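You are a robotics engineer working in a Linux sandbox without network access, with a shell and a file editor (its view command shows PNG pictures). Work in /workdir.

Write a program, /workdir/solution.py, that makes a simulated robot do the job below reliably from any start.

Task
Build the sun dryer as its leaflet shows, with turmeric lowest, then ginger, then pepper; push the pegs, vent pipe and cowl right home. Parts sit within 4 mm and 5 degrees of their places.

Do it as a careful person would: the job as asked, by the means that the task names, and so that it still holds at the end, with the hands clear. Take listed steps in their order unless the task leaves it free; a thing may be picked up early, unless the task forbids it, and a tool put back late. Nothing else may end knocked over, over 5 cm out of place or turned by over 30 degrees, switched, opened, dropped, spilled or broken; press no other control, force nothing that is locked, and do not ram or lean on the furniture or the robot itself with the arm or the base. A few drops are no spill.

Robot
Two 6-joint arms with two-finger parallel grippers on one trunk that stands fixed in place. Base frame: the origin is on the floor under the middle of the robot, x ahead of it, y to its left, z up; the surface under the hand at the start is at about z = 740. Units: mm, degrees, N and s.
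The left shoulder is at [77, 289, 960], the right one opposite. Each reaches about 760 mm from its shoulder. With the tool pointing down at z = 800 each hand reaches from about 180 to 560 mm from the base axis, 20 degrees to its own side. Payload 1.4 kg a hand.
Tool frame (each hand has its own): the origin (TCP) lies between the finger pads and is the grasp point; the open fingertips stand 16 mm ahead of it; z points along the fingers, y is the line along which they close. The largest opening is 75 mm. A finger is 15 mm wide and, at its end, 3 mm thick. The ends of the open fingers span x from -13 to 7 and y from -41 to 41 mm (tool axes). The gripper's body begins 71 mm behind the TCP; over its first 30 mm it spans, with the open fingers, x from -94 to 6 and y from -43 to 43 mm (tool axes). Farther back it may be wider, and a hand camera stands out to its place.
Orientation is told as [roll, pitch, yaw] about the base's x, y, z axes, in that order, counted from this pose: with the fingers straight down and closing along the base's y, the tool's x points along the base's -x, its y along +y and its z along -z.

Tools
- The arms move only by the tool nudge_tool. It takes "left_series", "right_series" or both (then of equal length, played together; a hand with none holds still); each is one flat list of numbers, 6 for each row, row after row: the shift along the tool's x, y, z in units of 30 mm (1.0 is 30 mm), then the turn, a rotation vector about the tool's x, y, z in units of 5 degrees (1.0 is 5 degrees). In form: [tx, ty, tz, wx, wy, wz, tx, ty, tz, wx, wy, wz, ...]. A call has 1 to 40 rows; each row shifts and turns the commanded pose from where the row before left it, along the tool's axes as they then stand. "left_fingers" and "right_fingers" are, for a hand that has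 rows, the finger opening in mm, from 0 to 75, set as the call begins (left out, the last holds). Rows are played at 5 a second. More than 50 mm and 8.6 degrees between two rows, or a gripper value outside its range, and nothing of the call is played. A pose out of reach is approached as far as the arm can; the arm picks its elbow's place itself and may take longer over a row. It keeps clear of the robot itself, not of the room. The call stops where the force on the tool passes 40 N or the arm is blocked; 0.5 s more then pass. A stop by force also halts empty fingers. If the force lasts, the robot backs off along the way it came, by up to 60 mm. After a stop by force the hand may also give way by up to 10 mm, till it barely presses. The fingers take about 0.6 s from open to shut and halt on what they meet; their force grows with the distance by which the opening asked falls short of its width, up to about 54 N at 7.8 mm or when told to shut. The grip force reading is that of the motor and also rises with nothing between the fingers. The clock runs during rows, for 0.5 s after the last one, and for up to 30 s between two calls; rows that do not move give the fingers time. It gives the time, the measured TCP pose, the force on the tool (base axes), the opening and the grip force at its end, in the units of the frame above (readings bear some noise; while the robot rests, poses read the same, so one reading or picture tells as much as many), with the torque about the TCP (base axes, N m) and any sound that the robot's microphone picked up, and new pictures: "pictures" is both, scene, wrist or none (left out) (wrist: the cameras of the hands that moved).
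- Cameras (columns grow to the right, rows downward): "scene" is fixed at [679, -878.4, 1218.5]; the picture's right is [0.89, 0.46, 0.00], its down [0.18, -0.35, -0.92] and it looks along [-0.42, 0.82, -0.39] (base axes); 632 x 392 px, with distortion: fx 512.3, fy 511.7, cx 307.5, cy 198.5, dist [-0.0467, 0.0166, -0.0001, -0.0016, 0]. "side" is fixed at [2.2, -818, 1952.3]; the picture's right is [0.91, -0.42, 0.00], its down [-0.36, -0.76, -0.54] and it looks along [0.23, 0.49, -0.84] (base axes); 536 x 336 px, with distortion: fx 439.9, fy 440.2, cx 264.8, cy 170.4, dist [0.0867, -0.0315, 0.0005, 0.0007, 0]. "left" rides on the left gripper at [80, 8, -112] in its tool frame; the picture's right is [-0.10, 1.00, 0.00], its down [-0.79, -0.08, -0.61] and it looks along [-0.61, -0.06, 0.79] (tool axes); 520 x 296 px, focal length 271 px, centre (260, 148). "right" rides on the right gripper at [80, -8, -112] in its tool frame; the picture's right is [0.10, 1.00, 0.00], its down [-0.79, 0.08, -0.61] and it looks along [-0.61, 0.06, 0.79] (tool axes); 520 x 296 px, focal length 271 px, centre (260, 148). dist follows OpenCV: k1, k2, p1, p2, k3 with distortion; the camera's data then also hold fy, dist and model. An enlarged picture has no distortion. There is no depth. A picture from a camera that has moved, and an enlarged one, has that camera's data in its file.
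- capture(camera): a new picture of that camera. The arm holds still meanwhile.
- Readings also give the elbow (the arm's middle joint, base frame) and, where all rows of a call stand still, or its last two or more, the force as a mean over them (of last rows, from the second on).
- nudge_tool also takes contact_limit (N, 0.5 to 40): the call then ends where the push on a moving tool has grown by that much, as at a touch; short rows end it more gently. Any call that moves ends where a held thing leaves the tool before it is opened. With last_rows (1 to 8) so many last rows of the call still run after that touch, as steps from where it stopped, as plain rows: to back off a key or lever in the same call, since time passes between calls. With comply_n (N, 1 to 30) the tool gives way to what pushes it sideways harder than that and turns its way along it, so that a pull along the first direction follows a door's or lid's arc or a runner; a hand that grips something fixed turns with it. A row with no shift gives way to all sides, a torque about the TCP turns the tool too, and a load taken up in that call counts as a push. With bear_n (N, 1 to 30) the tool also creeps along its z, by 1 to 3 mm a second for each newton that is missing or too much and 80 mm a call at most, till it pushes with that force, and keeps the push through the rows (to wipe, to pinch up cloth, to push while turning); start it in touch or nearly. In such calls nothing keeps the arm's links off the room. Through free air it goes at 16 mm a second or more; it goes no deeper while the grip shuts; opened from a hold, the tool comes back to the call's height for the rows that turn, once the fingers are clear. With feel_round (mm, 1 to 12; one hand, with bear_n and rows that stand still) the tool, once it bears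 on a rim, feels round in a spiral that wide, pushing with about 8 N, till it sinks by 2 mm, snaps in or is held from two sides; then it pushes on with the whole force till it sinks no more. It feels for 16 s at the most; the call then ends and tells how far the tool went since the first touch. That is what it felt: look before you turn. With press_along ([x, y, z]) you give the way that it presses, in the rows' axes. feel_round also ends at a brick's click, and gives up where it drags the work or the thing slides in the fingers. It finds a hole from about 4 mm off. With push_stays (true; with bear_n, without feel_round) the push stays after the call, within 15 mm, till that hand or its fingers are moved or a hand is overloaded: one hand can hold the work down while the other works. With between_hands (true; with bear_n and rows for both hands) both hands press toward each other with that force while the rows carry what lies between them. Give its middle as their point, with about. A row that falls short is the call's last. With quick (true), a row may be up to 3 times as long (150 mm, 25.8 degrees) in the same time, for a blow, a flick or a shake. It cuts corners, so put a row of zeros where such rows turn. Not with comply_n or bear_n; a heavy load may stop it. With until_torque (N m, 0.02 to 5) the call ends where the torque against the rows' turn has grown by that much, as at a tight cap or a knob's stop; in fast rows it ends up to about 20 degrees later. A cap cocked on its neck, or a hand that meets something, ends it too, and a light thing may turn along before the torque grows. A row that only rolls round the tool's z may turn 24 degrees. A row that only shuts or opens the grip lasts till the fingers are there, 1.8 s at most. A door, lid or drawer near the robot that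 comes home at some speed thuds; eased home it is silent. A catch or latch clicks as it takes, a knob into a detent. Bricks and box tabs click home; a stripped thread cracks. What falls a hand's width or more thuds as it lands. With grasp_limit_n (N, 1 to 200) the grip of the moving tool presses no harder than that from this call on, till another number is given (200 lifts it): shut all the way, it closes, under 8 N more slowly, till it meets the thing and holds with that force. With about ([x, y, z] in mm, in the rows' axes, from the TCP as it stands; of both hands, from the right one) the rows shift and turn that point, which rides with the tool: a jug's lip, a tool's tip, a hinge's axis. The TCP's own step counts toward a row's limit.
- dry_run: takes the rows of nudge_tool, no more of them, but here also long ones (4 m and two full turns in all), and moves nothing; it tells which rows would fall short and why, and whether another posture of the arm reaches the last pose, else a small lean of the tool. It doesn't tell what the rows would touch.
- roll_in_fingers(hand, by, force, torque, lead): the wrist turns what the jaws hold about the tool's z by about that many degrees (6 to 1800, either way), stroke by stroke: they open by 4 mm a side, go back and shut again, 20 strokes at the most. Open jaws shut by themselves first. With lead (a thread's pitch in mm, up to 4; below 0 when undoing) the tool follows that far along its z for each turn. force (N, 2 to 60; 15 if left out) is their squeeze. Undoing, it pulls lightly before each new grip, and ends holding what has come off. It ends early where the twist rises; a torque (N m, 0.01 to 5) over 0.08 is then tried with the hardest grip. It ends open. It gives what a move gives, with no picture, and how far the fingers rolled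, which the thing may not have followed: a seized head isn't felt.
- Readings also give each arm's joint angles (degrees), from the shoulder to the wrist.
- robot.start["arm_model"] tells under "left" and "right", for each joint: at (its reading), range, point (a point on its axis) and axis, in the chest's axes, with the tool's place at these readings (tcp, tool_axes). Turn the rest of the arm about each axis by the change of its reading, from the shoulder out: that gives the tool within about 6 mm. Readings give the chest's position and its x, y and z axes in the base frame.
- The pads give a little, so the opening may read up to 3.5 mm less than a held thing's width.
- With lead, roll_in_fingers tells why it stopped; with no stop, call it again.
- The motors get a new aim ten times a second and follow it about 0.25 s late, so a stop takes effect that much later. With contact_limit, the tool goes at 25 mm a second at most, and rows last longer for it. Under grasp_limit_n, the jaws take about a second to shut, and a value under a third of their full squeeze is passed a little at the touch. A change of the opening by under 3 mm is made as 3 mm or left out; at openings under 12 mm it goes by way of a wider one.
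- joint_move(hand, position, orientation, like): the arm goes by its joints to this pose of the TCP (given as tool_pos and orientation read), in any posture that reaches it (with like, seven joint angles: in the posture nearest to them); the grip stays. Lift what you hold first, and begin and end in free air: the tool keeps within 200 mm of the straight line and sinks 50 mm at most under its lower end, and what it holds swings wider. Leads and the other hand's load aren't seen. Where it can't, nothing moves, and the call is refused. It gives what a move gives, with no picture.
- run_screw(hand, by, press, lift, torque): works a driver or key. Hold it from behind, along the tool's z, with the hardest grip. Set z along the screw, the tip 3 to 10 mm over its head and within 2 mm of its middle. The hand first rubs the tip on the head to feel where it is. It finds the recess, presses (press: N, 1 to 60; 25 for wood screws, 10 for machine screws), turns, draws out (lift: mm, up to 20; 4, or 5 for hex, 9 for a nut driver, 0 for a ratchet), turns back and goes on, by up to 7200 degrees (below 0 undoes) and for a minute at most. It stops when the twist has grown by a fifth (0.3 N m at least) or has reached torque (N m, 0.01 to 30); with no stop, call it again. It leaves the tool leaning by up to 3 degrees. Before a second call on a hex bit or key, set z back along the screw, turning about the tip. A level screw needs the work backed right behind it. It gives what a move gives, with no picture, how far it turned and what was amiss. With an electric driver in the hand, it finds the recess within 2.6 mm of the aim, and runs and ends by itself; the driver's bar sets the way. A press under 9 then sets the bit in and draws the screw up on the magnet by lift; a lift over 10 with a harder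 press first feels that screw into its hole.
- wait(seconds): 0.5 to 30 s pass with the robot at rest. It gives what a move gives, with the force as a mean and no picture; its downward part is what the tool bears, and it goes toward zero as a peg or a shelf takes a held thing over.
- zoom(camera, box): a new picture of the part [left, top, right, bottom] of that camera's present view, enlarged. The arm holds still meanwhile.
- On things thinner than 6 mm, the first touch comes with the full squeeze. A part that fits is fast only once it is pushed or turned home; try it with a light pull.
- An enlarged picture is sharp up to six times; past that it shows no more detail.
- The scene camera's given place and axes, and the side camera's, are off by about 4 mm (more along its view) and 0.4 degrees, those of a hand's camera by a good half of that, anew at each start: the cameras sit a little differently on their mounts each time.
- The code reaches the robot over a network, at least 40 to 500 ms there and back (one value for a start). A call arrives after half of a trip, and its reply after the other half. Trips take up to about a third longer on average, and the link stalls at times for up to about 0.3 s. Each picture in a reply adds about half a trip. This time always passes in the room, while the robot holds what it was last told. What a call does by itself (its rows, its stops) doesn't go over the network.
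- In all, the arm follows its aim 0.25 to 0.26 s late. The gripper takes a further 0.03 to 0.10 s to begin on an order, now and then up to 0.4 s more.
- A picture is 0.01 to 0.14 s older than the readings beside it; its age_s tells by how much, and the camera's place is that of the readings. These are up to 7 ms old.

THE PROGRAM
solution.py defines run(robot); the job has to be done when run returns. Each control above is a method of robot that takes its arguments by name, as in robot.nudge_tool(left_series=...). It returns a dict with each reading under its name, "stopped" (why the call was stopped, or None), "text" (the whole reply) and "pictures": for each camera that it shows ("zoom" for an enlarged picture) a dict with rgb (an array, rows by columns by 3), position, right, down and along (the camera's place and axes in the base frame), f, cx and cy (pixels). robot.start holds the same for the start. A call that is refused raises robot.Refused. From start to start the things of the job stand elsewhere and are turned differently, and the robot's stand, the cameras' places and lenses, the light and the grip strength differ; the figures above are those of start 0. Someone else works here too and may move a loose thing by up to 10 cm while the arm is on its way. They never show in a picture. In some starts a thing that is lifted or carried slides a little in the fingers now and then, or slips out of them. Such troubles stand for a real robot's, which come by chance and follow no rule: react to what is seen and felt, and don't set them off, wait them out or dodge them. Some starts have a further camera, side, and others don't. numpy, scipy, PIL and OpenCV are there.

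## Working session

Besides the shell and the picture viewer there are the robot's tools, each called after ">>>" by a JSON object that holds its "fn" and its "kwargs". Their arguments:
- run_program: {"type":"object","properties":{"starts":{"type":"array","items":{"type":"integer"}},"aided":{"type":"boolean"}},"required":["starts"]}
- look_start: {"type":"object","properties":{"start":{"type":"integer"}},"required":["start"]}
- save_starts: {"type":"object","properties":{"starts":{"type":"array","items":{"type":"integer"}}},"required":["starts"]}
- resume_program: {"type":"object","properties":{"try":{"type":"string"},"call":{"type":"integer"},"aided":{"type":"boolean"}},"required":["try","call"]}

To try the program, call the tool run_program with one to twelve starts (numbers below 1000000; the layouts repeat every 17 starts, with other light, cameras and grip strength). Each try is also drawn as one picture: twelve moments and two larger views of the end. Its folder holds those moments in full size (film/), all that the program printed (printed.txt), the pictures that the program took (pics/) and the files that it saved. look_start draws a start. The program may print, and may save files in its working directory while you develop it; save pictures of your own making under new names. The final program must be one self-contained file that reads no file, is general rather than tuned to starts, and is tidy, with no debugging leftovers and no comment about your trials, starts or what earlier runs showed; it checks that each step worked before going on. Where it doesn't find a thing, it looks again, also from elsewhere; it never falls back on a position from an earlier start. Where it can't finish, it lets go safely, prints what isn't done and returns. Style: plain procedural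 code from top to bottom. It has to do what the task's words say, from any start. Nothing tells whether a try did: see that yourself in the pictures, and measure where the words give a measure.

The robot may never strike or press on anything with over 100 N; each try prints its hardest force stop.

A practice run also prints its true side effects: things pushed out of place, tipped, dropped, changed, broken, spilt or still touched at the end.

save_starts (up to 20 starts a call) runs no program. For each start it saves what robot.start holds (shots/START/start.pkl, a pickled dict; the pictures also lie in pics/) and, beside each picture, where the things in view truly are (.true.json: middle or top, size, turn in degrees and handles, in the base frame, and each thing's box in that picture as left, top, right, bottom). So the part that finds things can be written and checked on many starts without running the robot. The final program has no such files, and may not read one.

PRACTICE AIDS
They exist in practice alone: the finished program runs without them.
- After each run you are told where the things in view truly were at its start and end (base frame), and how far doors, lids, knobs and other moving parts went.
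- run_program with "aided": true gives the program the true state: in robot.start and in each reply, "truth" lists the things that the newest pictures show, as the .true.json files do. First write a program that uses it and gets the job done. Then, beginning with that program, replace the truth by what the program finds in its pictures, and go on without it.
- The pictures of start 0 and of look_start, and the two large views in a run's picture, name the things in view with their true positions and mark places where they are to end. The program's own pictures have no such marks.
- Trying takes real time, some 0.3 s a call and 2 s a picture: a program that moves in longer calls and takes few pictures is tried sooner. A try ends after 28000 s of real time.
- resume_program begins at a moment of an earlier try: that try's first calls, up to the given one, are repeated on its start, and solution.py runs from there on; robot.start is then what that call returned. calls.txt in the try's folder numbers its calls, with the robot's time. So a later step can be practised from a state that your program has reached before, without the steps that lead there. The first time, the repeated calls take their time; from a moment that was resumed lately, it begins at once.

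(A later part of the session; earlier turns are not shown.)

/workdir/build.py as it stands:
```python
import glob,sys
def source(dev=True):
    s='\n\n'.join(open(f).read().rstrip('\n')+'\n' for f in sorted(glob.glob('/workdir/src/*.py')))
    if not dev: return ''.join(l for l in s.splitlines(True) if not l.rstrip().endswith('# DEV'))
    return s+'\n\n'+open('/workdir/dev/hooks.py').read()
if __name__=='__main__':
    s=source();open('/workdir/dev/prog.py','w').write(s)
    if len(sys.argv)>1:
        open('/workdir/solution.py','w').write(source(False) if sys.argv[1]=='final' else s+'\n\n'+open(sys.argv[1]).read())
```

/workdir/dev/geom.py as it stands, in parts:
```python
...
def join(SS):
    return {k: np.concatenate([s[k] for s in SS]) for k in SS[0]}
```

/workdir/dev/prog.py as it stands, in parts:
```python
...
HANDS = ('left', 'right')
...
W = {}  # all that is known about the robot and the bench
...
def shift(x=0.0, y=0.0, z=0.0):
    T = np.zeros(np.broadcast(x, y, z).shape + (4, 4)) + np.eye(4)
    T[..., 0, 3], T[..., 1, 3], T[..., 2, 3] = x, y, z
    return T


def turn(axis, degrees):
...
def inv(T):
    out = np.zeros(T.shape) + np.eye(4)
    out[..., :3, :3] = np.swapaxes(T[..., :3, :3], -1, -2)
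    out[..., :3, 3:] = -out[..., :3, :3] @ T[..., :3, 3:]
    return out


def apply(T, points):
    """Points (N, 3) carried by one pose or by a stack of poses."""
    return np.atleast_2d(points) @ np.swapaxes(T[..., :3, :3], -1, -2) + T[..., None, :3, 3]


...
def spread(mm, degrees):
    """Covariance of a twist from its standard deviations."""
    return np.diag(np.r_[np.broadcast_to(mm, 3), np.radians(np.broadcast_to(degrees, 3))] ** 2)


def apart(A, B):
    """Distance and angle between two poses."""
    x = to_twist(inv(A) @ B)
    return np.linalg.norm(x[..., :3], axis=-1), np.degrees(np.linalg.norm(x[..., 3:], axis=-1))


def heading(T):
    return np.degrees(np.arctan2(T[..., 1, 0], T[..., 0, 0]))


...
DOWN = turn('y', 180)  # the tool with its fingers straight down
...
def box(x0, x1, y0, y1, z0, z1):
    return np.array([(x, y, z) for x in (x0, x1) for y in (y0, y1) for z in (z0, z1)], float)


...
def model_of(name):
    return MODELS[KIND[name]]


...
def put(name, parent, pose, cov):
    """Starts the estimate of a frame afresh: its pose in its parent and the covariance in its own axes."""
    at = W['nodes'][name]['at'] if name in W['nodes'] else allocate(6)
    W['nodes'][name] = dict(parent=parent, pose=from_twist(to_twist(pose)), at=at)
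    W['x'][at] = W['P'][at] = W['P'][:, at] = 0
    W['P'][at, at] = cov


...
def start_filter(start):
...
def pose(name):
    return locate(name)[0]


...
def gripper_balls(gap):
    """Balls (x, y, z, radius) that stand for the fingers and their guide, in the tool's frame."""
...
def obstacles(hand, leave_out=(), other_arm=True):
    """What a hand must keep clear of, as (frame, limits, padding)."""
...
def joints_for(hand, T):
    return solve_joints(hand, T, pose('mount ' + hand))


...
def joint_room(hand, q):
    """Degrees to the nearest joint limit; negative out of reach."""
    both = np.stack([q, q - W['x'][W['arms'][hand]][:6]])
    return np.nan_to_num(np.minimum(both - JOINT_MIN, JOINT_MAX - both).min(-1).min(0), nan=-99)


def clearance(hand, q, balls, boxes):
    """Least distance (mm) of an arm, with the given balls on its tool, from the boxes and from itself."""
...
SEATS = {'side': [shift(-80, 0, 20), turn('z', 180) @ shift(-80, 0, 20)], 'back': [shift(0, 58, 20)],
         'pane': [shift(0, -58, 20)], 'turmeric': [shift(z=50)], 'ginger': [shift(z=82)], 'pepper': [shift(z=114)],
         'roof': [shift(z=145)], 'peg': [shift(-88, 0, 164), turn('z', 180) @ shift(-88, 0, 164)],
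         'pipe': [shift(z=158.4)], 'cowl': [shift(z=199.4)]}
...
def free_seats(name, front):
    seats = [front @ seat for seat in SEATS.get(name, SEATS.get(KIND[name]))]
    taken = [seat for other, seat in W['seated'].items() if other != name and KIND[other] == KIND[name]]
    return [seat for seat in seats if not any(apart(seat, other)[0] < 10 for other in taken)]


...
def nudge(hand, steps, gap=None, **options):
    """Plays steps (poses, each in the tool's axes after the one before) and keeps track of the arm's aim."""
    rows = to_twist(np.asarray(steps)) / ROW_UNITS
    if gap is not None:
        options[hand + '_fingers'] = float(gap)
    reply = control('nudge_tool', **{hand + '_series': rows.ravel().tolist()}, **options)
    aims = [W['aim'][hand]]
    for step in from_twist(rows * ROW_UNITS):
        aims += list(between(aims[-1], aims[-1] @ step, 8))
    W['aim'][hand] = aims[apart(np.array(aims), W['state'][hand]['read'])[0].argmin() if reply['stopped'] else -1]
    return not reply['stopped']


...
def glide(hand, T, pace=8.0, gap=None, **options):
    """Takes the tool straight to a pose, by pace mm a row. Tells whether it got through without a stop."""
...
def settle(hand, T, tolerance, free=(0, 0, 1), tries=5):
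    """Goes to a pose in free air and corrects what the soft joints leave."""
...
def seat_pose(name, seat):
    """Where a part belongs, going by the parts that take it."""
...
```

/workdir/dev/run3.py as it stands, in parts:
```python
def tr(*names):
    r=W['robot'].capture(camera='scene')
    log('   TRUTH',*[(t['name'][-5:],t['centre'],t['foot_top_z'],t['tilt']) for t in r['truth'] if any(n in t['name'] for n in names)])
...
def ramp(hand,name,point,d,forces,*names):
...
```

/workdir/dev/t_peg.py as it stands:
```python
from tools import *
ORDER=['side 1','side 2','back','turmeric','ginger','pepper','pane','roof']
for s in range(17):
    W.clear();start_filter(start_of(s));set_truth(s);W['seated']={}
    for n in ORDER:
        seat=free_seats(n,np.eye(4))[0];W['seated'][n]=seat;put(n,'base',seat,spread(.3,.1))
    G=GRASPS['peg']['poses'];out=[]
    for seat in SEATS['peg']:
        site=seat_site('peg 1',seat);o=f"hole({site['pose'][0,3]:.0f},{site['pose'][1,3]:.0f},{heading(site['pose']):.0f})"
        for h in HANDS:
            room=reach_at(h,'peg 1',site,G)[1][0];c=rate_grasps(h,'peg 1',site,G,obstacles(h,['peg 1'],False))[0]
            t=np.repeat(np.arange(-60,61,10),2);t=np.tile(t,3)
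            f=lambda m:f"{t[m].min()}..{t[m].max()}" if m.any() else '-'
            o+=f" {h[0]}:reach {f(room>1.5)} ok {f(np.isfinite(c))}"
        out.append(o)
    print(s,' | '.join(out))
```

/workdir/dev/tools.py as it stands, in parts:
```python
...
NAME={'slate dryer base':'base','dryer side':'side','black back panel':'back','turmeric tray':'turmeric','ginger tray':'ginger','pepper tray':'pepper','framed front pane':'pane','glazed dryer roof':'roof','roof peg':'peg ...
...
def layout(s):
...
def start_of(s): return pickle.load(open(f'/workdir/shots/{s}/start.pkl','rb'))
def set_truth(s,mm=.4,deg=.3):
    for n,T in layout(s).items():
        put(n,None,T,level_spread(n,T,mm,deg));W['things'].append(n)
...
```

```bash
cd /workdir && cat runs/020_start5/log.txt | grep -v capture | sed "s/('f peg'[^)]*)//g; s/nudge_tool//; s/\.0//g" | cut -c1-230
```

```text
  [217] 308s  left n4 16.6mm pos[456.3, -62.3, 953.3] F[-0.7, -1.3, 1] gap28.1 g54.2 
  [218] 310s  left n4 14.6mm pos[453.5, -65.5, 942.1] F[6.1, 1, 3.5] gap28.1 g54.1 
   TRUTH (' pipe', [449, -72, 927], [900, 955], 2)
tq [ 0.    0.5   0.29  04  0.16 -0.  ] q0 [ 25.96  51.62  61.68  56.29  38.56 1062]
  [220] 311s  left n4 10mm pos[453, -65.4, 940.8] F[-3.23, 2.46, 3.68] gap28.1 g54.5 
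f 3 dq [ 09 -0.19  0.33 -0.15  0.51  0.15] lead [ 0.    0.24  0.17  0.58  2.33 -01] moved [-0.39  0.44 -1.36  0.48 -0.11  0.11] 
   TRUTH (' base', [448, -73, 760], [740, 780], 0) (' roof', [449, -72, 899], [885, 913], 0)   (' pipe', [449, -72, 927], [900, 955], 2)
  [222] 313s  left n4 10mm pos[453.3, -65.3, 939.2] F[-3.8, 2.8, 72] gap28.1 g54 
f 6 dq [ 0.13  05 -06  0.3   0.96  0.23] lead [ 01  0.49  0.33  1.16  4.65 -01] moved [-0.14  0.92 -34  12  03  0.21] 
   TRUTH (' base', [448, -73, 760], [740, 780], 0) (' roof', [449, -72, 899], [885, 913], 0)   (' pipe', [449, -72, 927], [900, 955], 2)
  [224] 314s  left n4 10mm pos[453.9, -64.7, 938.2] F[-3.5, 1.45, 9.34] gap28.1 g53.8 
f 9 dq [ 06  0.26 -0.35  0.61  1.12  0.15] lead [ 01  0.73  0.5   1.74  6.98 -02] moved [-01  1.22 -47  1.24  0.11  0.19] 
   TRUTH (' base', [448, -73, 760], [740, 780], 0) (' roof', [449, -72, 899], [885, 913], 0)   (' pipe', [449, -72, 927], [900, 955], 2)
  [226] 316s  left n4 9.9mm pos[454, -64.8, 937.2] F[-0.46, 0.46, 12.94] gap28.1 g53.5 
f 12 dq [ 0.13  0.41 -0.7   11  1.59  0.21] lead [ 01  0.97  0.66  2.32  9.3  -02] moved [ 0.54  1.94 -5.14  1.75  0.13  0.31] 
   TRUTH (' base', [448, -73, 760], [740, 780], 0) (' roof', [449, -72, 899], [885, 913], 0)   (' pipe', [449, -72, 927], [899, 954], 2)
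  [228] 317s  left n4 9.9mm pos[453, -64.5, 936] F[2.83, -1.15, 167] gap28.1 g54  || heard: snap
f 15 dq [ 0.19 -09  0.37  0.19  1.83  0.52] lead [ 01  1.22  0.83  2.9  11.63 -03] moved [-0.37  2.36 -6.34  1.93  03  0.49] ['stopped', 'text', 'time_s', 'chest position', 'chest axes', 'heard', 'truth', 'pictures']
   TRUTH (' base', [448, -73, 760], [740, 780], 0) (' roof', [448, -72, 899], [885, 913], 0)   (' pipe', [448, -72, 926], [899, 954], 1)
  [230] 318s  left n4 9.9mm pos[453.4, -63.6, 934.6] F[1.23, -0.78, 18.87] gap28.1 g54.3 
f 18 dq [ 0.16  0.1  -03  0.8   2.37  0.44] lead [ 02  1.46  0.99  3.48 13.96 -04] moved [-0.18  3.49 -7.82  2.56  0.1   0.54] 
   TRUTH (' base', [448, -73, 760], [740, 780], 0) (' roof', [449, -72, 899], [885, 913], 0)   (' pipe', [449, -72, 926], [899, 953], 1)
  [232] 320s  left n4 9.9mm pos[452.8, -63, 932.2] F[-0.67, 09, 22.27] gap28.1 g54.7 
f 21 dq [ 0.16  0.36 -0.16  1.22  2.55  0.3 ] lead [ 02  1.71  1.16  47 16.28 -04] moved [ -13   4.32 -10.26   2.93   0.42   0.48] 
   TRUTH (' base', [448, -73, 760], [740, 780], 0) (' roof', [449, -72, 899], [885, 913], 0)   (' pipe', [449, -72, 926], [899, 953], 0)
  [234] 321s  left n4 9.8mm pos[452.6, -62.9, 931] F[-2.44, 1.25, 23.58] gap28.1 g54 
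f 24 dq [ 0.18  0.4  -08  1.22  2.72  0.37] lead [ 02  1.95  1.33  4.65 18.61 -05] moved [ -1.11   4.76 -11.47   3.14   0.51   0.56] 
   TRUTH (' base', [448, -73, 760], [740, 780], 0) (' roof', [449, -72, 899], [885, 913], 0)   (' pipe', [449, -72, 926], [899, 953], 0)
  [236] 323s  left n4 9.8mm pos[452.9, -62.6, 928.3] F[-1.71, 0.2, 25.53] gap28.1 g54.4 
f 27 dq [ 0.17  0.93 -0.61  1.73  2.92  0.14] lead [ 02  2.19  1.49  5.23 20.94 -05] moved [ -14   5.21 -14.23   3.49   0.7    0.45] 
   TRUTH (' base', [448, -73, 760], [740, 780], 0) (' roof', [449, -72, 899], [885, 913], 0)   (' pipe', [449, -72, 926], [899, 953], 0)
  [238] 325s  left n7 39.3mm pos[453.6, -64.2, 935.3] F[-1.71, 0.37, 15.89] gap28.1 g53.6 
f 15 dq [ 0.17  0.24 -0.27  0.81  29  0.29] lead [ 01  1.22  0.83  2.9  11.63 -03] moved [ 09  2.71 -79  2.24  03  0.4 ] 
   TRUTH (' base', [448, -73, 760], [740, 780], 0) (' roof', [449, -72, 899], [885, 913], 0)   (' pipe', [449, -72, 926], [899, 953], 0)
  [240] 327s  left n7 49.8mm pos[453, -66.1, 941.2] F[-0.64, 0.68, 1.15] gap28.1 g53.8 
f 0 dq [ 0.21 -0.25  0.16 -02  0.83  0.45] lead [ 0.  0.  0.  0.  0. -0.] moved [-0.36 -06 -1.    0.79 -0.11  0.23] 
   TRUTH (' base', [448, -73, 760], [740, 780], 0) (' roof', [449, -72, 899], [885, 913], 0)   (' pipe', [449, -72, 926], [899, 953], 0)
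```

```bash
cd /workdir && cat >> dev/run3.py <<'E'
    if name=='cowl':
        glide(hand,shift(z=-12)@T,4);glide(hand,shift(z=-20)@T,4);tr(name)
        ramp(hand,name,pose(name)[:3,3],np.array([0,0,-1.]),[6,9,12,15,18,21,24,27,0],'pipe','cowl')
    if name=='peg 1':
        S=seat_pose(name,min([f@s for f in (np.eye(4),) for s in SEATS['peg']],key=lambda s:apart(pose('base')@s,pose(name))[0]));d=S[:3,0]
        glide(hand,shift(z=-15.3)@T,4);settle(hand,shift(z=-15.3)@T,1);glide(hand,shift(*(34*d))@shift(z=-15.5)@T,4);tr('peg','side')
        ramp(hand,name,pose(name)[:3,3],d,[3,6,9,12,15,18,0],'peg','side','base')
E
python3 build.py dev/run3.py
```

```text
(no output)
```

>>> {"fn": "resume_program", "kwargs": {"try": "014_start5", "call": 184, "aided": true}}

```text
start 5: the program ran to its end; ended at 278 s after 19 calls; force stops 0; side effects: sd peg is still touched; picture: runs/021_start5/film.png
truly, at the start (base frame, mm): slate dryer base middle [448.0, -73.0, 760.0], turned 178.0 degrees; dryer side middle [448.0, -252.0, 832.0], turned -88.0 degrees; dryer side middle [449.0, -302.0, 832.0], turned 92.0 degrees; black back panel middle [452.0, -367.0, 814.0], turned 2.0 degrees; turmeric tray middle [239.0, 173.0, 749.0], turned 54.0 degrees; ginger tray middle [409.0, 202.0, 749.0], turned -90.0 degrees; pepper tray middle [289.0, 365.0, 749.0], turned 175.0 degrees; framed front pane middle [453.0, -417.0, 814.0], turned 2.0 degrees; glazed dryer roof middle [273.0, -296.0, 754.0], turned -89.0 degrees; roof peg middle [257.0, 4.0, 747.0], turned 84.0 degrees; roof peg middle [274.0, -94.0, 747.0], turned -90.0 degrees; black vent pipe middle [539.0, 102.0, 754.0], turned -69.0 degrees; vent cowl middle [524.0, 238.0, 754.0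], turned -167.0 degrees; panel holder middle [450.0, -332.0, 756.0], turned -88.0 degrees; sun dryer leaflet middle [705.0, 95.0, 873.0], turned -94.0 degrees
truly, at the end (base frame, mm): slate dryer base middle [450.0, -72.0, 760.0], turned 178.0 degrees; dryer side middle [375.0, -69.0, 840.0], turned -2.0 degrees; dryer side middle [525.0, -75.0, 840.0], turned 178.0 degrees; black back panel middle [449.0, -129.0, 822.0], turned -2.0 degrees; turmeric tray middle [239.0, 173.0, 749.0], turned 54.0 degrees; ginger tray middle [409.0, 202.0, 749.0], turned -90.0 degrees; pepper tray middle [289.0, 365.0, 749.0], turned 175.0 degrees; framed front pane middle [453.0, -14.0, 822.0], turned -2.0 degrees; glazed dryer roof middle [450.0, -72.0, 899.0], turned -2.0 degrees; roof peg middle [365.0, -68.0, 904.0], turned -2.0 degrees; roof peg middle [274.0, -94.0, 747.0], turned -90.0 degrees; black vent pipe middle [539.0, 102.0, 754.0], turned -69.0 degrees; vent cowl middle [524.0, 238.0, 754.0], turned -167.0 degrees; panel holder middle [450.0, -332.0, 756.0], turned -88.0 degrees; press spindle middle [445.0, 595.0, 785.0], turned -90.0 degrees; red handwheel middle [260.0, 575.0, 748.0], turned -90.0 degrees
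```

>>> {"fn": "resume_program", "kwargs": {"try": "014_start5", "call": 246, "aided": true}}

```text
start 5: the program ran to its end; ended at 361 s after 21 calls; force stops 0; side effects: sd cowl is still touched; picture: runs/022_start5/film.png
truly, at the start (base frame, mm): slate dryer base middle [448.0, -73.0, 760.0], turned 178.0 degrees; dryer side middle [448.0, -252.0, 832.0], turned -88.0 degrees; dryer side middle [449.0, -302.0, 832.0], turned 92.0 degrees; black back panel middle [452.0, -367.0, 814.0], turned 2.0 degrees; turmeric tray middle [239.0, 173.0, 749.0], turned 54.0 degrees; ginger tray middle [409.0, 202.0, 749.0], turned -90.0 degrees; pepper tray middle [289.0, 365.0, 749.0], turned 175.0 degrees; framed front pane middle [453.0, -417.0, 814.0], turned 2.0 degrees; glazed dryer roof middle [273.0, -296.0, 754.0], turned -89.0 degrees; roof peg middle [257.0, 4.0, 747.0], turned 84.0 degrees; roof peg middle [274.0, -94.0, 747.0], turned -90.0 degrees; black vent pipe middle [539.0, 102.0, 754.0], turned -69.0 degrees; vent cowl middle [524.0, 238.0, 754.0], turned -167.0 degrees; panel holder middle [450.0, -332.0, 756.0], turned -88.0 degrees; sun dryer leaflet middle [705.0, 95.0, 873.0], turned -94.0 degrees
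truly, at the end (base frame, mm): slate dryer base middle [448.0, -73.0, 760.0], turned 178.0 degrees; dryer side middle [374.0, -69.0, 840.0], turned -2.0 degrees; dryer side middle [523.0, -75.0, 840.0], turned 178.0 degrees; black back panel middle [447.0, -129.0, 822.0], turned -2.0 degrees; turmeric tray middle [239.0, 173.0, 749.0], turned 54.0 degrees; ginger tray middle [409.0, 202.0, 749.0], turned -90.0 degrees; pepper tray middle [289.0, 365.0, 749.0], turned 175.0 degrees; framed front pane middle [451.0, -14.0, 822.0], turned -2.0 degrees; glazed dryer roof middle [448.0, -72.0, 899.0], turned -2.0 degrees; roof peg middle [364.0, -69.0, 904.0], turned -3.0 degrees; roof peg middle [274.0, -94.0, 747.0], turned -90.0 degrees; black vent pipe middle [448.0, -72.0, 926.0], turned 78.0 degrees; vent cowl middle [448.0, -72.0, 958.0], turned 178.0 degrees; sun dryer leaflet middle [705.0, 95.0, 873.0], turned -94.0 degrees; panel holder middle [450.0, -332.0, 756.0], turned -88.0 degrees
```

```bash
cd /workdir && for r in 021 022; do cat runs/${r}_start5/log.txt | grep -v capture | sed "s/('f peg', \[274[^)]*)//g; s/nudge_tool//; s/\.0\([],]\)/\1/g; s/dq.*moved/moved/; s/\['stopped.*//" | cut -c1-230; done
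```

```text
  [185] 263s  right n4 16.4mm pos[302.2, -56.8, 919.9] F[-0.7, 0, 0.9] gap12.9 g54.1 
  miss 1.30
  [186] 264s  right n1 2.8mm pos[303.2, -54.1, 919.8] F[-0.9, -2.3, -0.7] gap12.9 g53.7 
  miss 1.45
  [187] 265s  right n1 2.3mm pos[302.4, -55.3, 919.1] F[1.1, 2, 0.6] gap12.9 g53.7 
  miss 0.21
  [188] 267s  right n9 36.6mm pos[335, -57.2, 920.8] F[-0.8, 0.2, 0.5] gap12.9 g54.0 
   TRUTH (' side', [374, -69, 840], [760, 920], 0) (' side', [524, -75, 840], [760, 920], 0) ('f peg', [360, -68, 905], [898, 912], 1) 
tq [-0.24 -0.03 -0.19 -0.14  0.12  0.  ] q0 [ 49.88   2.85 120.65  25.96 119.17  45.06]
  [190] 268s  right n4 10.6mm pos[339.1, -57.3, 921] F[-0.68, -0.34, -2.09] gap12.9 g54.1 
f 3 moved [ 4.23 -0.04  0.36  0.06 -0.99 -0.23] 
   TRUTH (' base', [448, -73, 760], [740, 780], 0) (' side', [375, -69, 840], [760, 920], 1) (' side', [524, -75, 840], [760, 920], 1) ('f peg', [364, -68, 905], [897, 912], 1) 
  [192] 270s  right n4 10.5mm pos[341.1, -58, 922.2] F[-3.18, -1.03, -3.98] gap12.9 g54.4 
f 6 moved [ 6.2  -0.73  1.57  0.11 -1.19 -0.46] 
   TRUTH (' base', [448, -73, 760], [740, 780], 0) (' side', [375, -69, 841], [760, 921], 1) (' side', [525, -75, 840], [760, 921], 1) ('f peg', [365, -68, 905], [898, 913], 1) 
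  [194] 271s  right n4 10.5mm pos[342.7, -57.7, 922.3] F[-5.7, -3.54, -3.65] gap12.9 g54.6 
f 9 moved [ 7.83 -0.41  1.72  0.16 -1.5  -0.58] 
   TRUTH (' base', [448, -73, 760], [740, 780], 0) (' side', [376, -69, 841], [760, 922], 2) (' side', [525, -75, 840], [760, 921], 1) ('f peg', [366, -68, 905], [898, 913], 1) 
  [196] 273s  right n4 10.4mm pos[344.3, -58.7, 922.6] F[-6.29, -0.93, -1.15] gap12.9 g53.7 
f 12 moved [ 9.51 -1.46  2.18 -0.04 -1.98 -0.79] 
   TRUTH (' base', [448, -73, 760], [740, 780], 0) (' side', [376, -69, 841], [760, 921], 2) (' side', [525, -75, 840], [760, 921], 1) ('f peg', [367, -68, 905], [898, 913], 1) 
  [198] 274s  right n4 10.3mm pos[347.2, -59.1, 924.3] F[-10.57, -1.95, -0.33] gap12.5 g54.1 
f 15 moved [12.48 -1.78  3.95  0.03 -2.67 -0.84] 
   TRUTH (' base', [448, -73, 760], [740, 780], 0) (' side', [377, -69, 842], [762, 923], 2) (' side', [526, -75, 841], [760, 921], 2) ('f peg', [370, -68, 907], [900, 914], 0) 
  [200] 276s  right n4 10.2mm pos[353.3, -58.8, 928.7] F[-7.88, 0.83, -0.75] gap12.9 g53.5 
f 18 moved [18.83 -1.48  8.71  0.24 -4.43 -1.65] 
   TRUTH (' base', [450, -72, 760], [740, 780], 0) (' side', [380, -69, 846], [765, 927], 4) (' side', [530, -75, 841], [760, 921], 3) ('f peg', [376, -68, 911], [903, 918], 1) 
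  [202] 278s  right n8 62.5mm pos[338.9, -56, 921.4] F[2.21, 1.62, 0.46] gap12.5 g53.8 
f 0 moved [ 4.98  0.21  0.69  0.21 -0.99 -0.14] 
   TRUTH (' base', [450, -72, 760], [740, 780], 0) (' side', [375, -69, 840], [760, 920], 0) (' side', [525, -75, 840], [760, 920], 0) ('f peg', [365, -68, 904], [896, 913], 4) 
  [247] 345s  left n3 14.7mm pos[446.7, -68.1, 974.3] F[0.5, 0, 2] gap46.5 g54.1 
  [248] 346s  left n2 6.9mm pos[447.5, -65.3, 967.2] F[0.9, -0.7, 0.8] gap46.5 g54.4 
   TRUTH (' cowl', [448, -72, 960], [946, 975], 0)
tq [ 0.    0.52  0.39  0.14  0.   -0.  ] q0 [42.64 28.53 80.07 27.43 87.55 -1.19]
  [250] 348s  left n5 23.5mm pos[447.2, -64.9, 965.5] F[-0.62, 0.32, 3.61] gap46.5 g54.2 
f 6 moved [-0.39  0.51 -1.76  0.28  0.28 -0.09] 
   TRUTH (' pipe', [448, -73, 927], [900, 954], 0) (' cowl', [448, -72, 960], [945, 975], 0)
  [252] 349s  left n4 11.6mm pos[446.8, -64.4, 963.8] F[-0.81, 0.5, 8.11] gap46.5 g54.2 
f 9 moved [-0.75  1.11 -3.46  0.4   0.3  -0.12] 
   TRUTH (' pipe', [448, -73, 927], [900, 954], 0) (' cowl', [448, -72, 960], [945, 974], 0)
  [254] 351s  left n4 11.5mm pos[445.7, -63.7, 962.2] F[1.07, -1.18, 11.91] gap46.5 g53.8 
f 12 moved [-1.72  2.1  -5.1   0.61  0.52 -0.08] 
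   TRUTH (' pipe', [448, -73, 927], [900, 954], 0) (' cowl', [448, -72, 960], [945, 974], 0)
  [256] 352s  left n4 11.4mm pos[445, -62.8, 961.3] F[0.09, -0.84, 12.56] gap46.5 g53.9 
f 15 moved [-2.67  2.75 -5.98  0.61  0.51 -0.22] 
   TRUTH (' pipe', [448, -72, 927], [900, 954], 0) (' cowl', [448, -72, 960], [945, 974], 0)
  [258] 354s  left n4 11.3mm pos[444.7, -62.4, 959.6] F[-0.26, -0.05, 14.8] gap46.5 g53.4  || heard: snap
f 18 moved [-2.98  3.38 -7.75  1.01  0.82 -0.23] 
   TRUTH (' pipe', [448, -72, 926], [899, 953], 0) (' cowl', [448, -72, 959], [944, 973], 0)
  [260] 355s  left n4 11.2mm pos[444, -60.7, 956.7] F[0.66, -1.53, 18.22] gap46.5 g53.9 
f 21 moved [ -3.88   5.17 -10.72   1.47   1.2   -0.08] 
   TRUTH (' pipe', [448, -72, 926], [899, 953], 0) (' cowl', [448, -72, 958], [944, 973], 0)
  [262] 356s  left n4 11.1mm pos[443.1, -60.8, 955.4] F[3.39, -3.64, 18.82] gap46.5 g54.0  || heard: snap
f 24 moved [ -4.5    5.39 -12.02   1.42   1.25  -0.1 ] 
   TRUTH (' pipe', [447, -72, 926], [899, 953], 0) (' cowl', [447, -72, 958], [943, 972], 0)
  [264] 358s  left n4 11.0mm pos[443.6, -59.8, 953.4] F[2.74, -2.98, 21.47] gap46.5 g53.5 
f 27 moved [ -4.37   6.2  -14.07   1.75   1.48  -0.07] 
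   TRUTH (' pipe', [448, -72, 926], [899, 953], 0) (' cowl', [448, -72, 958], [943, 972], 0)
  [266] 360s  left n10 102.9mm pos[446.5, -65.8, 965.1] F[1.57, -1.39, -0.83] gap46.5 g53.8 
f 0 moved [ 0.24  0.7  -2.04 -0.21 -0.22 -0.02] 
   TRUTH (' pipe', [448, -72, 926], [899, 953], 0) (' cowl', [448, -72, 958], [943, 972], 0)
```

```bash
cd /workdir/dev && cat > t_pinch.py <<'E'
from tools import *
ORDER=['side 1','side 2','back','turmeric','ginger','pepper','pane','roof']
# in the peg's seat frame: head x -18..0, tenon x 0..16 (z -7..11.5, y +-18), shaft +-3.5
def blade(T,p,x):
    """signed depth of points p (y,z on plane x) inside the finger's outline"""
    P=apply(inv(T),np.column_stack([np.full(len(p),x),p]))
    return np.minimum(np.minimum(16-P[...,2],7-P[...,0]),(P[...,0]+5+(16-P[...,2])*.75)*.8)
g=lambda a,b,c,d,n=7:np.array([(y,z) for y in np.linspace(a,b,n) for z in np.linspace(c,d,n)])
C=[];K=[]
for lean,tilt,yaw,flip,y,z in itertools.product(range(-75,76,15),range(-20,26,5),range(-25,26,5),(90,-90),range(-12,13,3),range(-4,11,2)):
    K.append((lean,tilt,yaw,flip,y,z))
K=np.array(K,float)
C=shift(-1,K[:,4],K[:,5])@turn('z',K[:,2])@turn('y',K[:,1])@turn('x',K[:,0])@turn('z',K[:,3])@DOWN@shift(z=-16)
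head=blade(C,g(-7,7,-7,7),-18).max(1);shaft=np.maximum(blade(C,g(-3.5,3.5,-3.5,3.5,3),16).max(1),blade(C,g(-3,3,-3,3,3),26).max(1));ten=blade(C,g(-18,18,-7,11.5),16).max(1)
tips=apply(C,[(x,y,16) for x in(-5,7) for y in(-24,24)])[...,2].min(1)+7
m=np.min([head-2,-shaft,ten-2,tips],0);print(len(C),[(t,(m>t).sum()) for t in(1,1.5,2,2.5,3)])
ok=m>1.8;C,K,m=C[ok],K[ok],m[ok];print('tilts',np.unique(K[:,1],return_counts=True))
for s in range(17):
    W.clear();start_filter(start_of(s));set_truth(s);W['seated']={}
    for h in HANDS: W['x'][W['nodes']['mount '+h]['at']][0]=-12
    for n in ORDER:
        seat=free_seats(n,np.eye(4))[0];W['seated'][n]=seat;put(n,'base',seat,spread(.3,.1))
    out=[]
    for seat in SEATS['peg']:
        S=pose('base')@seat;o=f"hole({S[0,3]:.0f},{S[1,3]:.0f},{heading(S):.0f})"
        for h in HANDS:
            q=joints_for(h,S@C);r=np.minimum(joint_room(h,q),joint_room(h,joints_for(h,shift(z=25)@S@C)));i=np.flatnonzero(r>2)
            c=clearance(h,q[i],gripper_balls(48),obstacles(h,[],False));i=i[c>1]
            o+=f" {h[0]}:{len(i)}"
            if len(i): j=i[np.argmin(np.abs(K[i,1])+np.abs(K[i,2])+np.abs(K[i,0])/10)];o+=str(K[j,:3].astype(int).tolist())
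        out.append(o)
    print(s,' | '.join(out))
E
python3 t_pinch.py; python3 t_peg.py
```

```text
174240 [(1, np.int64(11444)), (1.5, np.int64(7646)), (2, np.int64(5050)), (2.5, np.int64(2982)), (3, np.int64(1580))]
tilts (array([-20., -15., -10.,  -5.,   0.,   5.,  10.,  15.,  20.]), array([ 202,  742, 1762, 1676, 1038,  446,  100,   18,    2]))
0 hole(413,-2,-98) l:1042[15, -5, 0] r:1277[15, -5, 0] | hole(389,-176,82) l:332[-60, -5, 0] r:1419[0, -5, 0]
1 hole(453,-162,69) l:415[-45, -5, 0] r:1453[0, -5, 0] | hole(517,2,-111) l:710[30, -5, 0] r:313[30, 0, -5]
2 hole(452,114,-93) l:1064[15, -5, 0] r:311[60, -5, 0] | hole(442,-62,87) l:823[-30, -5, 0] r:1127[-15, -5, 0]
3 hole(365,-126,0) l:796[-30, -5, 0] r:2405[0, -5, 0] | hole(541,-126,180) l:106[75, -5, 0] r:211[-15, 0, -10]
4 hole(435,-46,-97) l:853[15, -5, 0] r:1252[15, -5, 0] | hole(413,-220,83) l:132[-75, -5, 0] r:1351[0, -5, 0]
5 hole(536,-76,178) l:119[75, -5, 0] r:223[-30, 0, 5] | hole(360,-70,-2) l:1185[-15, -5, 0] r:1911[0, -5, 0]
6 hole(394,-79,-34) l:1512[-15, -5, 0] r:1327[0, -5, 0] | hole(540,-177,146) l:0 r:991[-30, -5, 0]
7 hole(560,-146,167) l:27[75, -5, 15] r:314[-30, -5, 0] | hole(388,-106,-13) l:921[-15, 0, -5] r:1776[0, -5, 0]
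8 hole(392,-229,26) l:528[-45, -5, 0] r:3184[0, -5, 0] | hole(550,-151,-154) l:277[60, -5, 0] r:170[45, -5, 10]
9 hole(391,-62,-87) l:1222[15, -5, 0] r:1207[0, 0, -5] | hole(401,-238,93) l:70[-75, -5, -5] r:1322[0, -5, 0]
10 hole(387,-39,24) l:961[-15, -5, 0] r:2874[0, -5, 0] | hole(547,33,-156) l:564[45, -5, 0] r:25[-60, 0, -25]
11 hole(446,-67,-90) l:805[30, -5, 0] r:1036[15, -5, 0] | hole(446,-243,90) l:53[-75, -5, -10] r:1300[0, -5, 0]
12 hole(338,-86,-19) l:1410[-15, -5, 0] r:1548[0, -5, 0] | hole(504,-144,161) l:59[75, -5, 10] r:1056[-15, 0, -5]
13 hole(471,-85,-84) l:632[45, -5, 0] r:929[15, -5, 0] | hole(489,-261,96) l:4[-75, -5, -25] r:977[-15, -5, 0]
14 hole(435,96,-93) l:1130[0, -5, 0] r:499[45, -5, 0] | hole(425,-80,87) l:801[-30, 0, -5] r:1263[0, -5, 0]
15 hole(491,-86,91) l:391[-45, -5, 0] r:934[-15, -5, 0] | hole(487,90,-89) l:952[15, -5, 0] r:430[45, -5, 0]
16 hole(392,63,-86) l:1482[0, -5, 0] r:1039[15, 0, -5] | hole(404,-113,94) l:426[-30, 0, 5] r:1331[0, -5, 0]
0 hole(413,-2,-98) l:reach -60..0 ok -60..0 r:reach 20..60 ok - | hole(389,-176,82) l:reach 50..60 ok - r:reach -60..10 ok -60..0
1 hole(453,-162,69) l:reach - ok - r:reach -60..0 ok -60..-30 | hole(517,2,-111) l:reach - ok - r:reach 40..60 ok -
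2 hole(452,114,-93) l:reach -60..0 ok -60..0 r:reach 50..60 ok - | hole(442,-62,87) l:reach 40..60 ok - r:reach -60..-10 ok -60..-10
3 hole(365,-126,0) l:reach -60..-20 ok -60..-20 r:reach -60..0 ok -60..-30 | hole(541,-126,180) l:reach - ok - r:reach 30..60 ok -
4 hole(435,-46,-97) l:reach -60..-20 ok -60..-20 r:reach 10..60 ok - | hole(413,-220,83) l:reach 60..60 ok - r:reach -60..20 ok -60..0
5 hole(536,-76,178) l:reach 60..60 ok - r:reach 30..60 ok - | hole(360,-70,-2) l:reach -60..-20 ok -60..-30 r:reach -60..0 ok -60..-30
6 hole(394,-79,-34) l:reach -60..-20 ok -60..-30 r:reach -60..10 ok -60..0 | hole(540,-177,146) l:reach - ok - r:reach 30..60 ok -
7 hole(560,-146,167) l:reach - ok - r:reach 30..60 ok - | hole(388,-106,-13) l:reach -60..-30 ok -60..-30 r:reach -60..0 ok -60..-30
8 hole(392,-229,26) l:reach - ok - r:reach -60..0 ok -60..-30 | hole(550,-151,-154) l:reach - ok - r:reach 30..60 ok -
9 hole(391,-62,-87) l:reach -60..-20 ok -60..-30 r:reach 0..60 ok 0..0 | hole(401,-238,93) l:reach 60..60 ok - r:reach -50..40 ok -50..0
10 hole(387,-39,24) l:reach -60..-10 ok -60..-10 r:reach -60..-10 ok -60..-30 | hole(547,33,-156) l:reach 50..60 ok - r:reach 50..60 ok -
11 hole(446,-67,-90) l:reach -60..-30 ok -60..-30 r:reach 10..60 ok - | hole(446,-243,90) l:reach - ok - r:reach -50..30 ok -50..0
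12 hole(338,-86,-19) l:reach -60..-10 ok -60..-30 r:reach -60..10 ok -60..0 | hole(504,-144,161) l:reach 60..60 ok - r:reach 20..60 ok -
13 hole(471,-85,-84) l:reach -60..-40 ok -60..-40 r:reach 10..60 ok - | hole(489,-261,96) l:reach - ok - r:reach -20..30 ok -20..0
14 hole(435,96,-93) l:reach -60..10 ok -60..0 r:reach 40..60 ok - | hole(425,-80,87) l:reach 40..60 ok - r:reach -60..0 ok -60..-10
15 hole(491,-86,91) l:reach 50..60 ok - r:reach -60..-10 ok -60..-10 | hole(487,90,-89) l:reach -60..-10 ok -60..-10 r:reach 50..60 ok -
16 hole(392,63,-86) l:reach -60..0 ok -60..-30 r:reach 30..60 ok - | hole(404,-113,94) l:reach 40..60 ok - r:reach -60..10 ok -60..0
```

```bash
cd /workdir/dev && cat > t_peg.py <<'E'
from tools import *
ORDER=['side 1','side 2','back','turmeric','ginger','pepper','pane','roof']
K=np.array(list(itertools.product((8,14,19),(0,-5,5,-9,9),(0,-5,5,-9,9),(0,-5,5),range(0,56,5),(-10,-13))),float)
G=shift(K[:,5],0,0)@turn('y',K[:,4])@DOWN@shift(z=4.5-16)
G=np.concatenate([G,shift(K[:,5],0,0)@turn('y',K[:,4])@turn('z',180)@DOWN@shift(z=4.5-16)]);K=np.vstack([K,K])
P=shift(5,0,0.3)@turn('x',K[:,1])@turn('z',K[:,2])@turn('y',K[:,3])@shift(-5-K[:,0])
cost=K[:,0]/5+(np.abs(K[:,1:4])**2).sum(1)/25+K[:,4]/30
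ok=(K[:,3]<=0)|True
for s in (1,3,5,6,7,8,10,12):
  for dx in (0,-15):
    W.clear();start_filter(start_of(s));set_truth(s);W['seated']={}
    for h in HANDS: W['x'][W['nodes']['mount '+h]['at']][0]=dx
    for n in ORDER:
        seat=free_seats(n,np.eye(4))[0];W['seated'][n]=seat;put(n,'base',seat,spread(.3,.1))
    seat=max(SEATS['peg'],key=lambda x:(pose('base')@x)[0,3]);S=pose('base')@seat;o=f"hole({S[0,3]:.0f},{S[1,3]:.0f},{heading(S):.0f})"
    for h in HANDS:
        T=S@P@G;q=joints_for(h,T);r=np.min([joint_room(h,x) for x in (q,joints_for(h,S@P@shift(K[:,0]-32)@G),joints_for(h,shift(z=15)@S@P@shift(K[:,0]-32)@G))],0);i=np.flatnonzero(r>1.5)
        c=clearance(h,q[i],gripper_balls(24),obstacles(h,[],False));o+=f" {h[0]}:{len(i)}/{(c>1).sum()}";c,i=c[c>1],i[c>1]
        if len(i): j=np.argmin(cost[i]);o+=str(K[i[j]].astype(int).tolist())+f"c{c[j]:.1f}"
    print(s,dx,o)
E
python3 t_peg.py
```

```text
1 0 hole(517,2,-111) l:60/6[8, 9, 9, 5, 0, -10]c1.6 r:2076/193[8, 0, -5, 5, 30, -13]c1.2
1 -15 hole(517,2,-111) l:6/0 r:1761/131[14, 0, 0, 5, 35, -10]c2.4
3 0 hole(541,-126,180) l:81/0 r:2934/411[8, 0, 0, 5, 20, -10]c2.6
3 -15 hole(541,-126,180) l:24/0 r:2637/325[8, 0, 0, 5, 25, -10]c1.9
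5 0 hole(536,-76,178) l:708/8[19, 9, 0, 5, 40, -13]c2.4 r:2616/324[8, 0, 0, 5, 25, -10]c1.9
5 -15 hole(536,-76,178) l:483/1[19, 9, -9, 5, 40, -10]c2.0 r:2343/253[8, 0, 0, 5, 30, -13]c2.4
6 0 hole(540,-177,146) l:3/0 r:3249/502[8, 0, 0, 5, 20, -10]c2.6
6 -15 hole(540,-177,146) l:0/0 r:2760/371[8, 0, 0, 5, 25, -10]c1.9
7 0 hole(560,-146,167) l:15/0 r:2652/325[8, 0, 0, 5, 25, -10]c1.9
7 -15 hole(560,-146,167) l:0/0 r:2343/258[8, 0, 0, 5, 30, -13]c2.4
8 0 hole(550,-151,-154) l:0/0 r:2955/417[8, 0, 0, 5, 20, -10]c2.6
8 -15 hole(550,-151,-154) l:0/0 r:2697/349[8, 0, 0, 5, 25, -10]c1.9
10 0 hole(547,33,-156) l:1872/86[14, 0, 0, 5, 40, -10]c1.6 r:1416/66[14, 0, 0, 5, 40, -10]c1.6
10 -15 hole(547,33,-156) l:1383/54[14, 0, -5, 5, 40, -13]c2.5 r:1245/41[14, 0, 0, 5, 40, -10]c1.6
12 0 hole(504,-144,161) l:492/0 r:3819/704[8, 0, 0, 0, 15, -10]c1.3
12 -15 hole(504,-144,161) l:312/0 r:3480/583[8, 0, 0, 5, 15, -10]c2.9
```

```bash
cd /workdir/dev
cat > /tmp/s.py <<'E'
import sys;sys.path.insert(0,'/workdir/dev')
from tools import *
for s in range(17):
    L=layout(s);O={n:apply(T,model_of(n)['corners']) for n,T in L.items() if n!='leaflet'}
    ymax=max(o[:,1].max() for o in O.values());o=f'{s} ymax {ymax:.0f} xmax {max(o[:,0].max() for o in O.values()):.0f}'
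    if 'leaflet' in L:
        T=L['leaflet'];o+=f' leaf({T[0,3]:.0f},{T[1,3]:.0f},{heading(T):.0f})'
        d={n:-apply(inv(T),p)[:,0].max() for n,p in O.items() if np.abs(apply(inv(T),p)[:,1]).min()<230};n=min(d,key=d.get);o+=f' {n} {d[n]:.0f}'
    th={}
    for k in [s]+[x for x in(27,30,44,47) if x%17==s]:
      for f in glob.glob(f'/workdir/shots/{k}/pics/*.true.json'):
        for t in json.load(open(f))['things']:
            if t['name'] not in NAME: th[t['name']+str(t['centre'])]=t
    c=[]
    for t in th.values():
        P=apply(shift(*t['centre'])@turn('z',t['yaw']),box(*[v*k/2 for v in t['size'] for k in(-1,1)]));c.append((P[:,1].min()-ymax,t['name'][-8:],P[:,0].min(),P[:,0].max(),t['foot_top_z'][1]-740))
    print(o,' '.join(f'[{b} +{a:.0f} x{x0:.0f}-{x1:.0f} h{h:.0f}]' for a,b,x0,x1,h in sorted(c)[:3]))
E
python3 /tmp/s.py
```

```text
0 ymax 442 xmax 615 leaf(614,12,0) pipe 36 
1 ymax 447 xmax 685 [andwheel +49 x330-390 h16]
2 ymax 563 xmax 595 
3 ymax 334 xmax 627 leaf(598,-14,-3) base 15 [andwheel +112 x280-340 h16]
4 ymax 345 xmax 581 leaf(586,-34,-1) pipe 37 
5 ymax 420 xmax 570 leaf(609,102,-4) base 26 
6 ymax 413 xmax 655 
7 ymax 426 xmax 636 [andwheel +19 x280-340 h16]
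8 ymax 270 xmax 670 [andwheel +126 x280-340 h16]
9 ymax 393 xmax 554 leaf(609,-83,4) pipe 69 [andwheel +53 x230-290 h16]
10 ymax 539 xmax 676 [andwheel +56 x280-340 h16] [ spindle +93 x482-508 h86]
11 ymax 254 xmax 619 [andwheel +141 x280-340 h16]
12 ymax 358 xmax 669 
13 ymax 377 xmax 670 [ess beam +18 x383-417 h20] [andwheel +18 x280-340 h16] [ spindle +55 x482-508 h86]
14 ymax 509 xmax 607 leaf(641,156,4) cowl 36 
15 ymax 563 xmax 595 leaf(621,216,-2) base 33 
16 ymax 460 xmax 688 leaf(594,103,-1) pipe 37 
```

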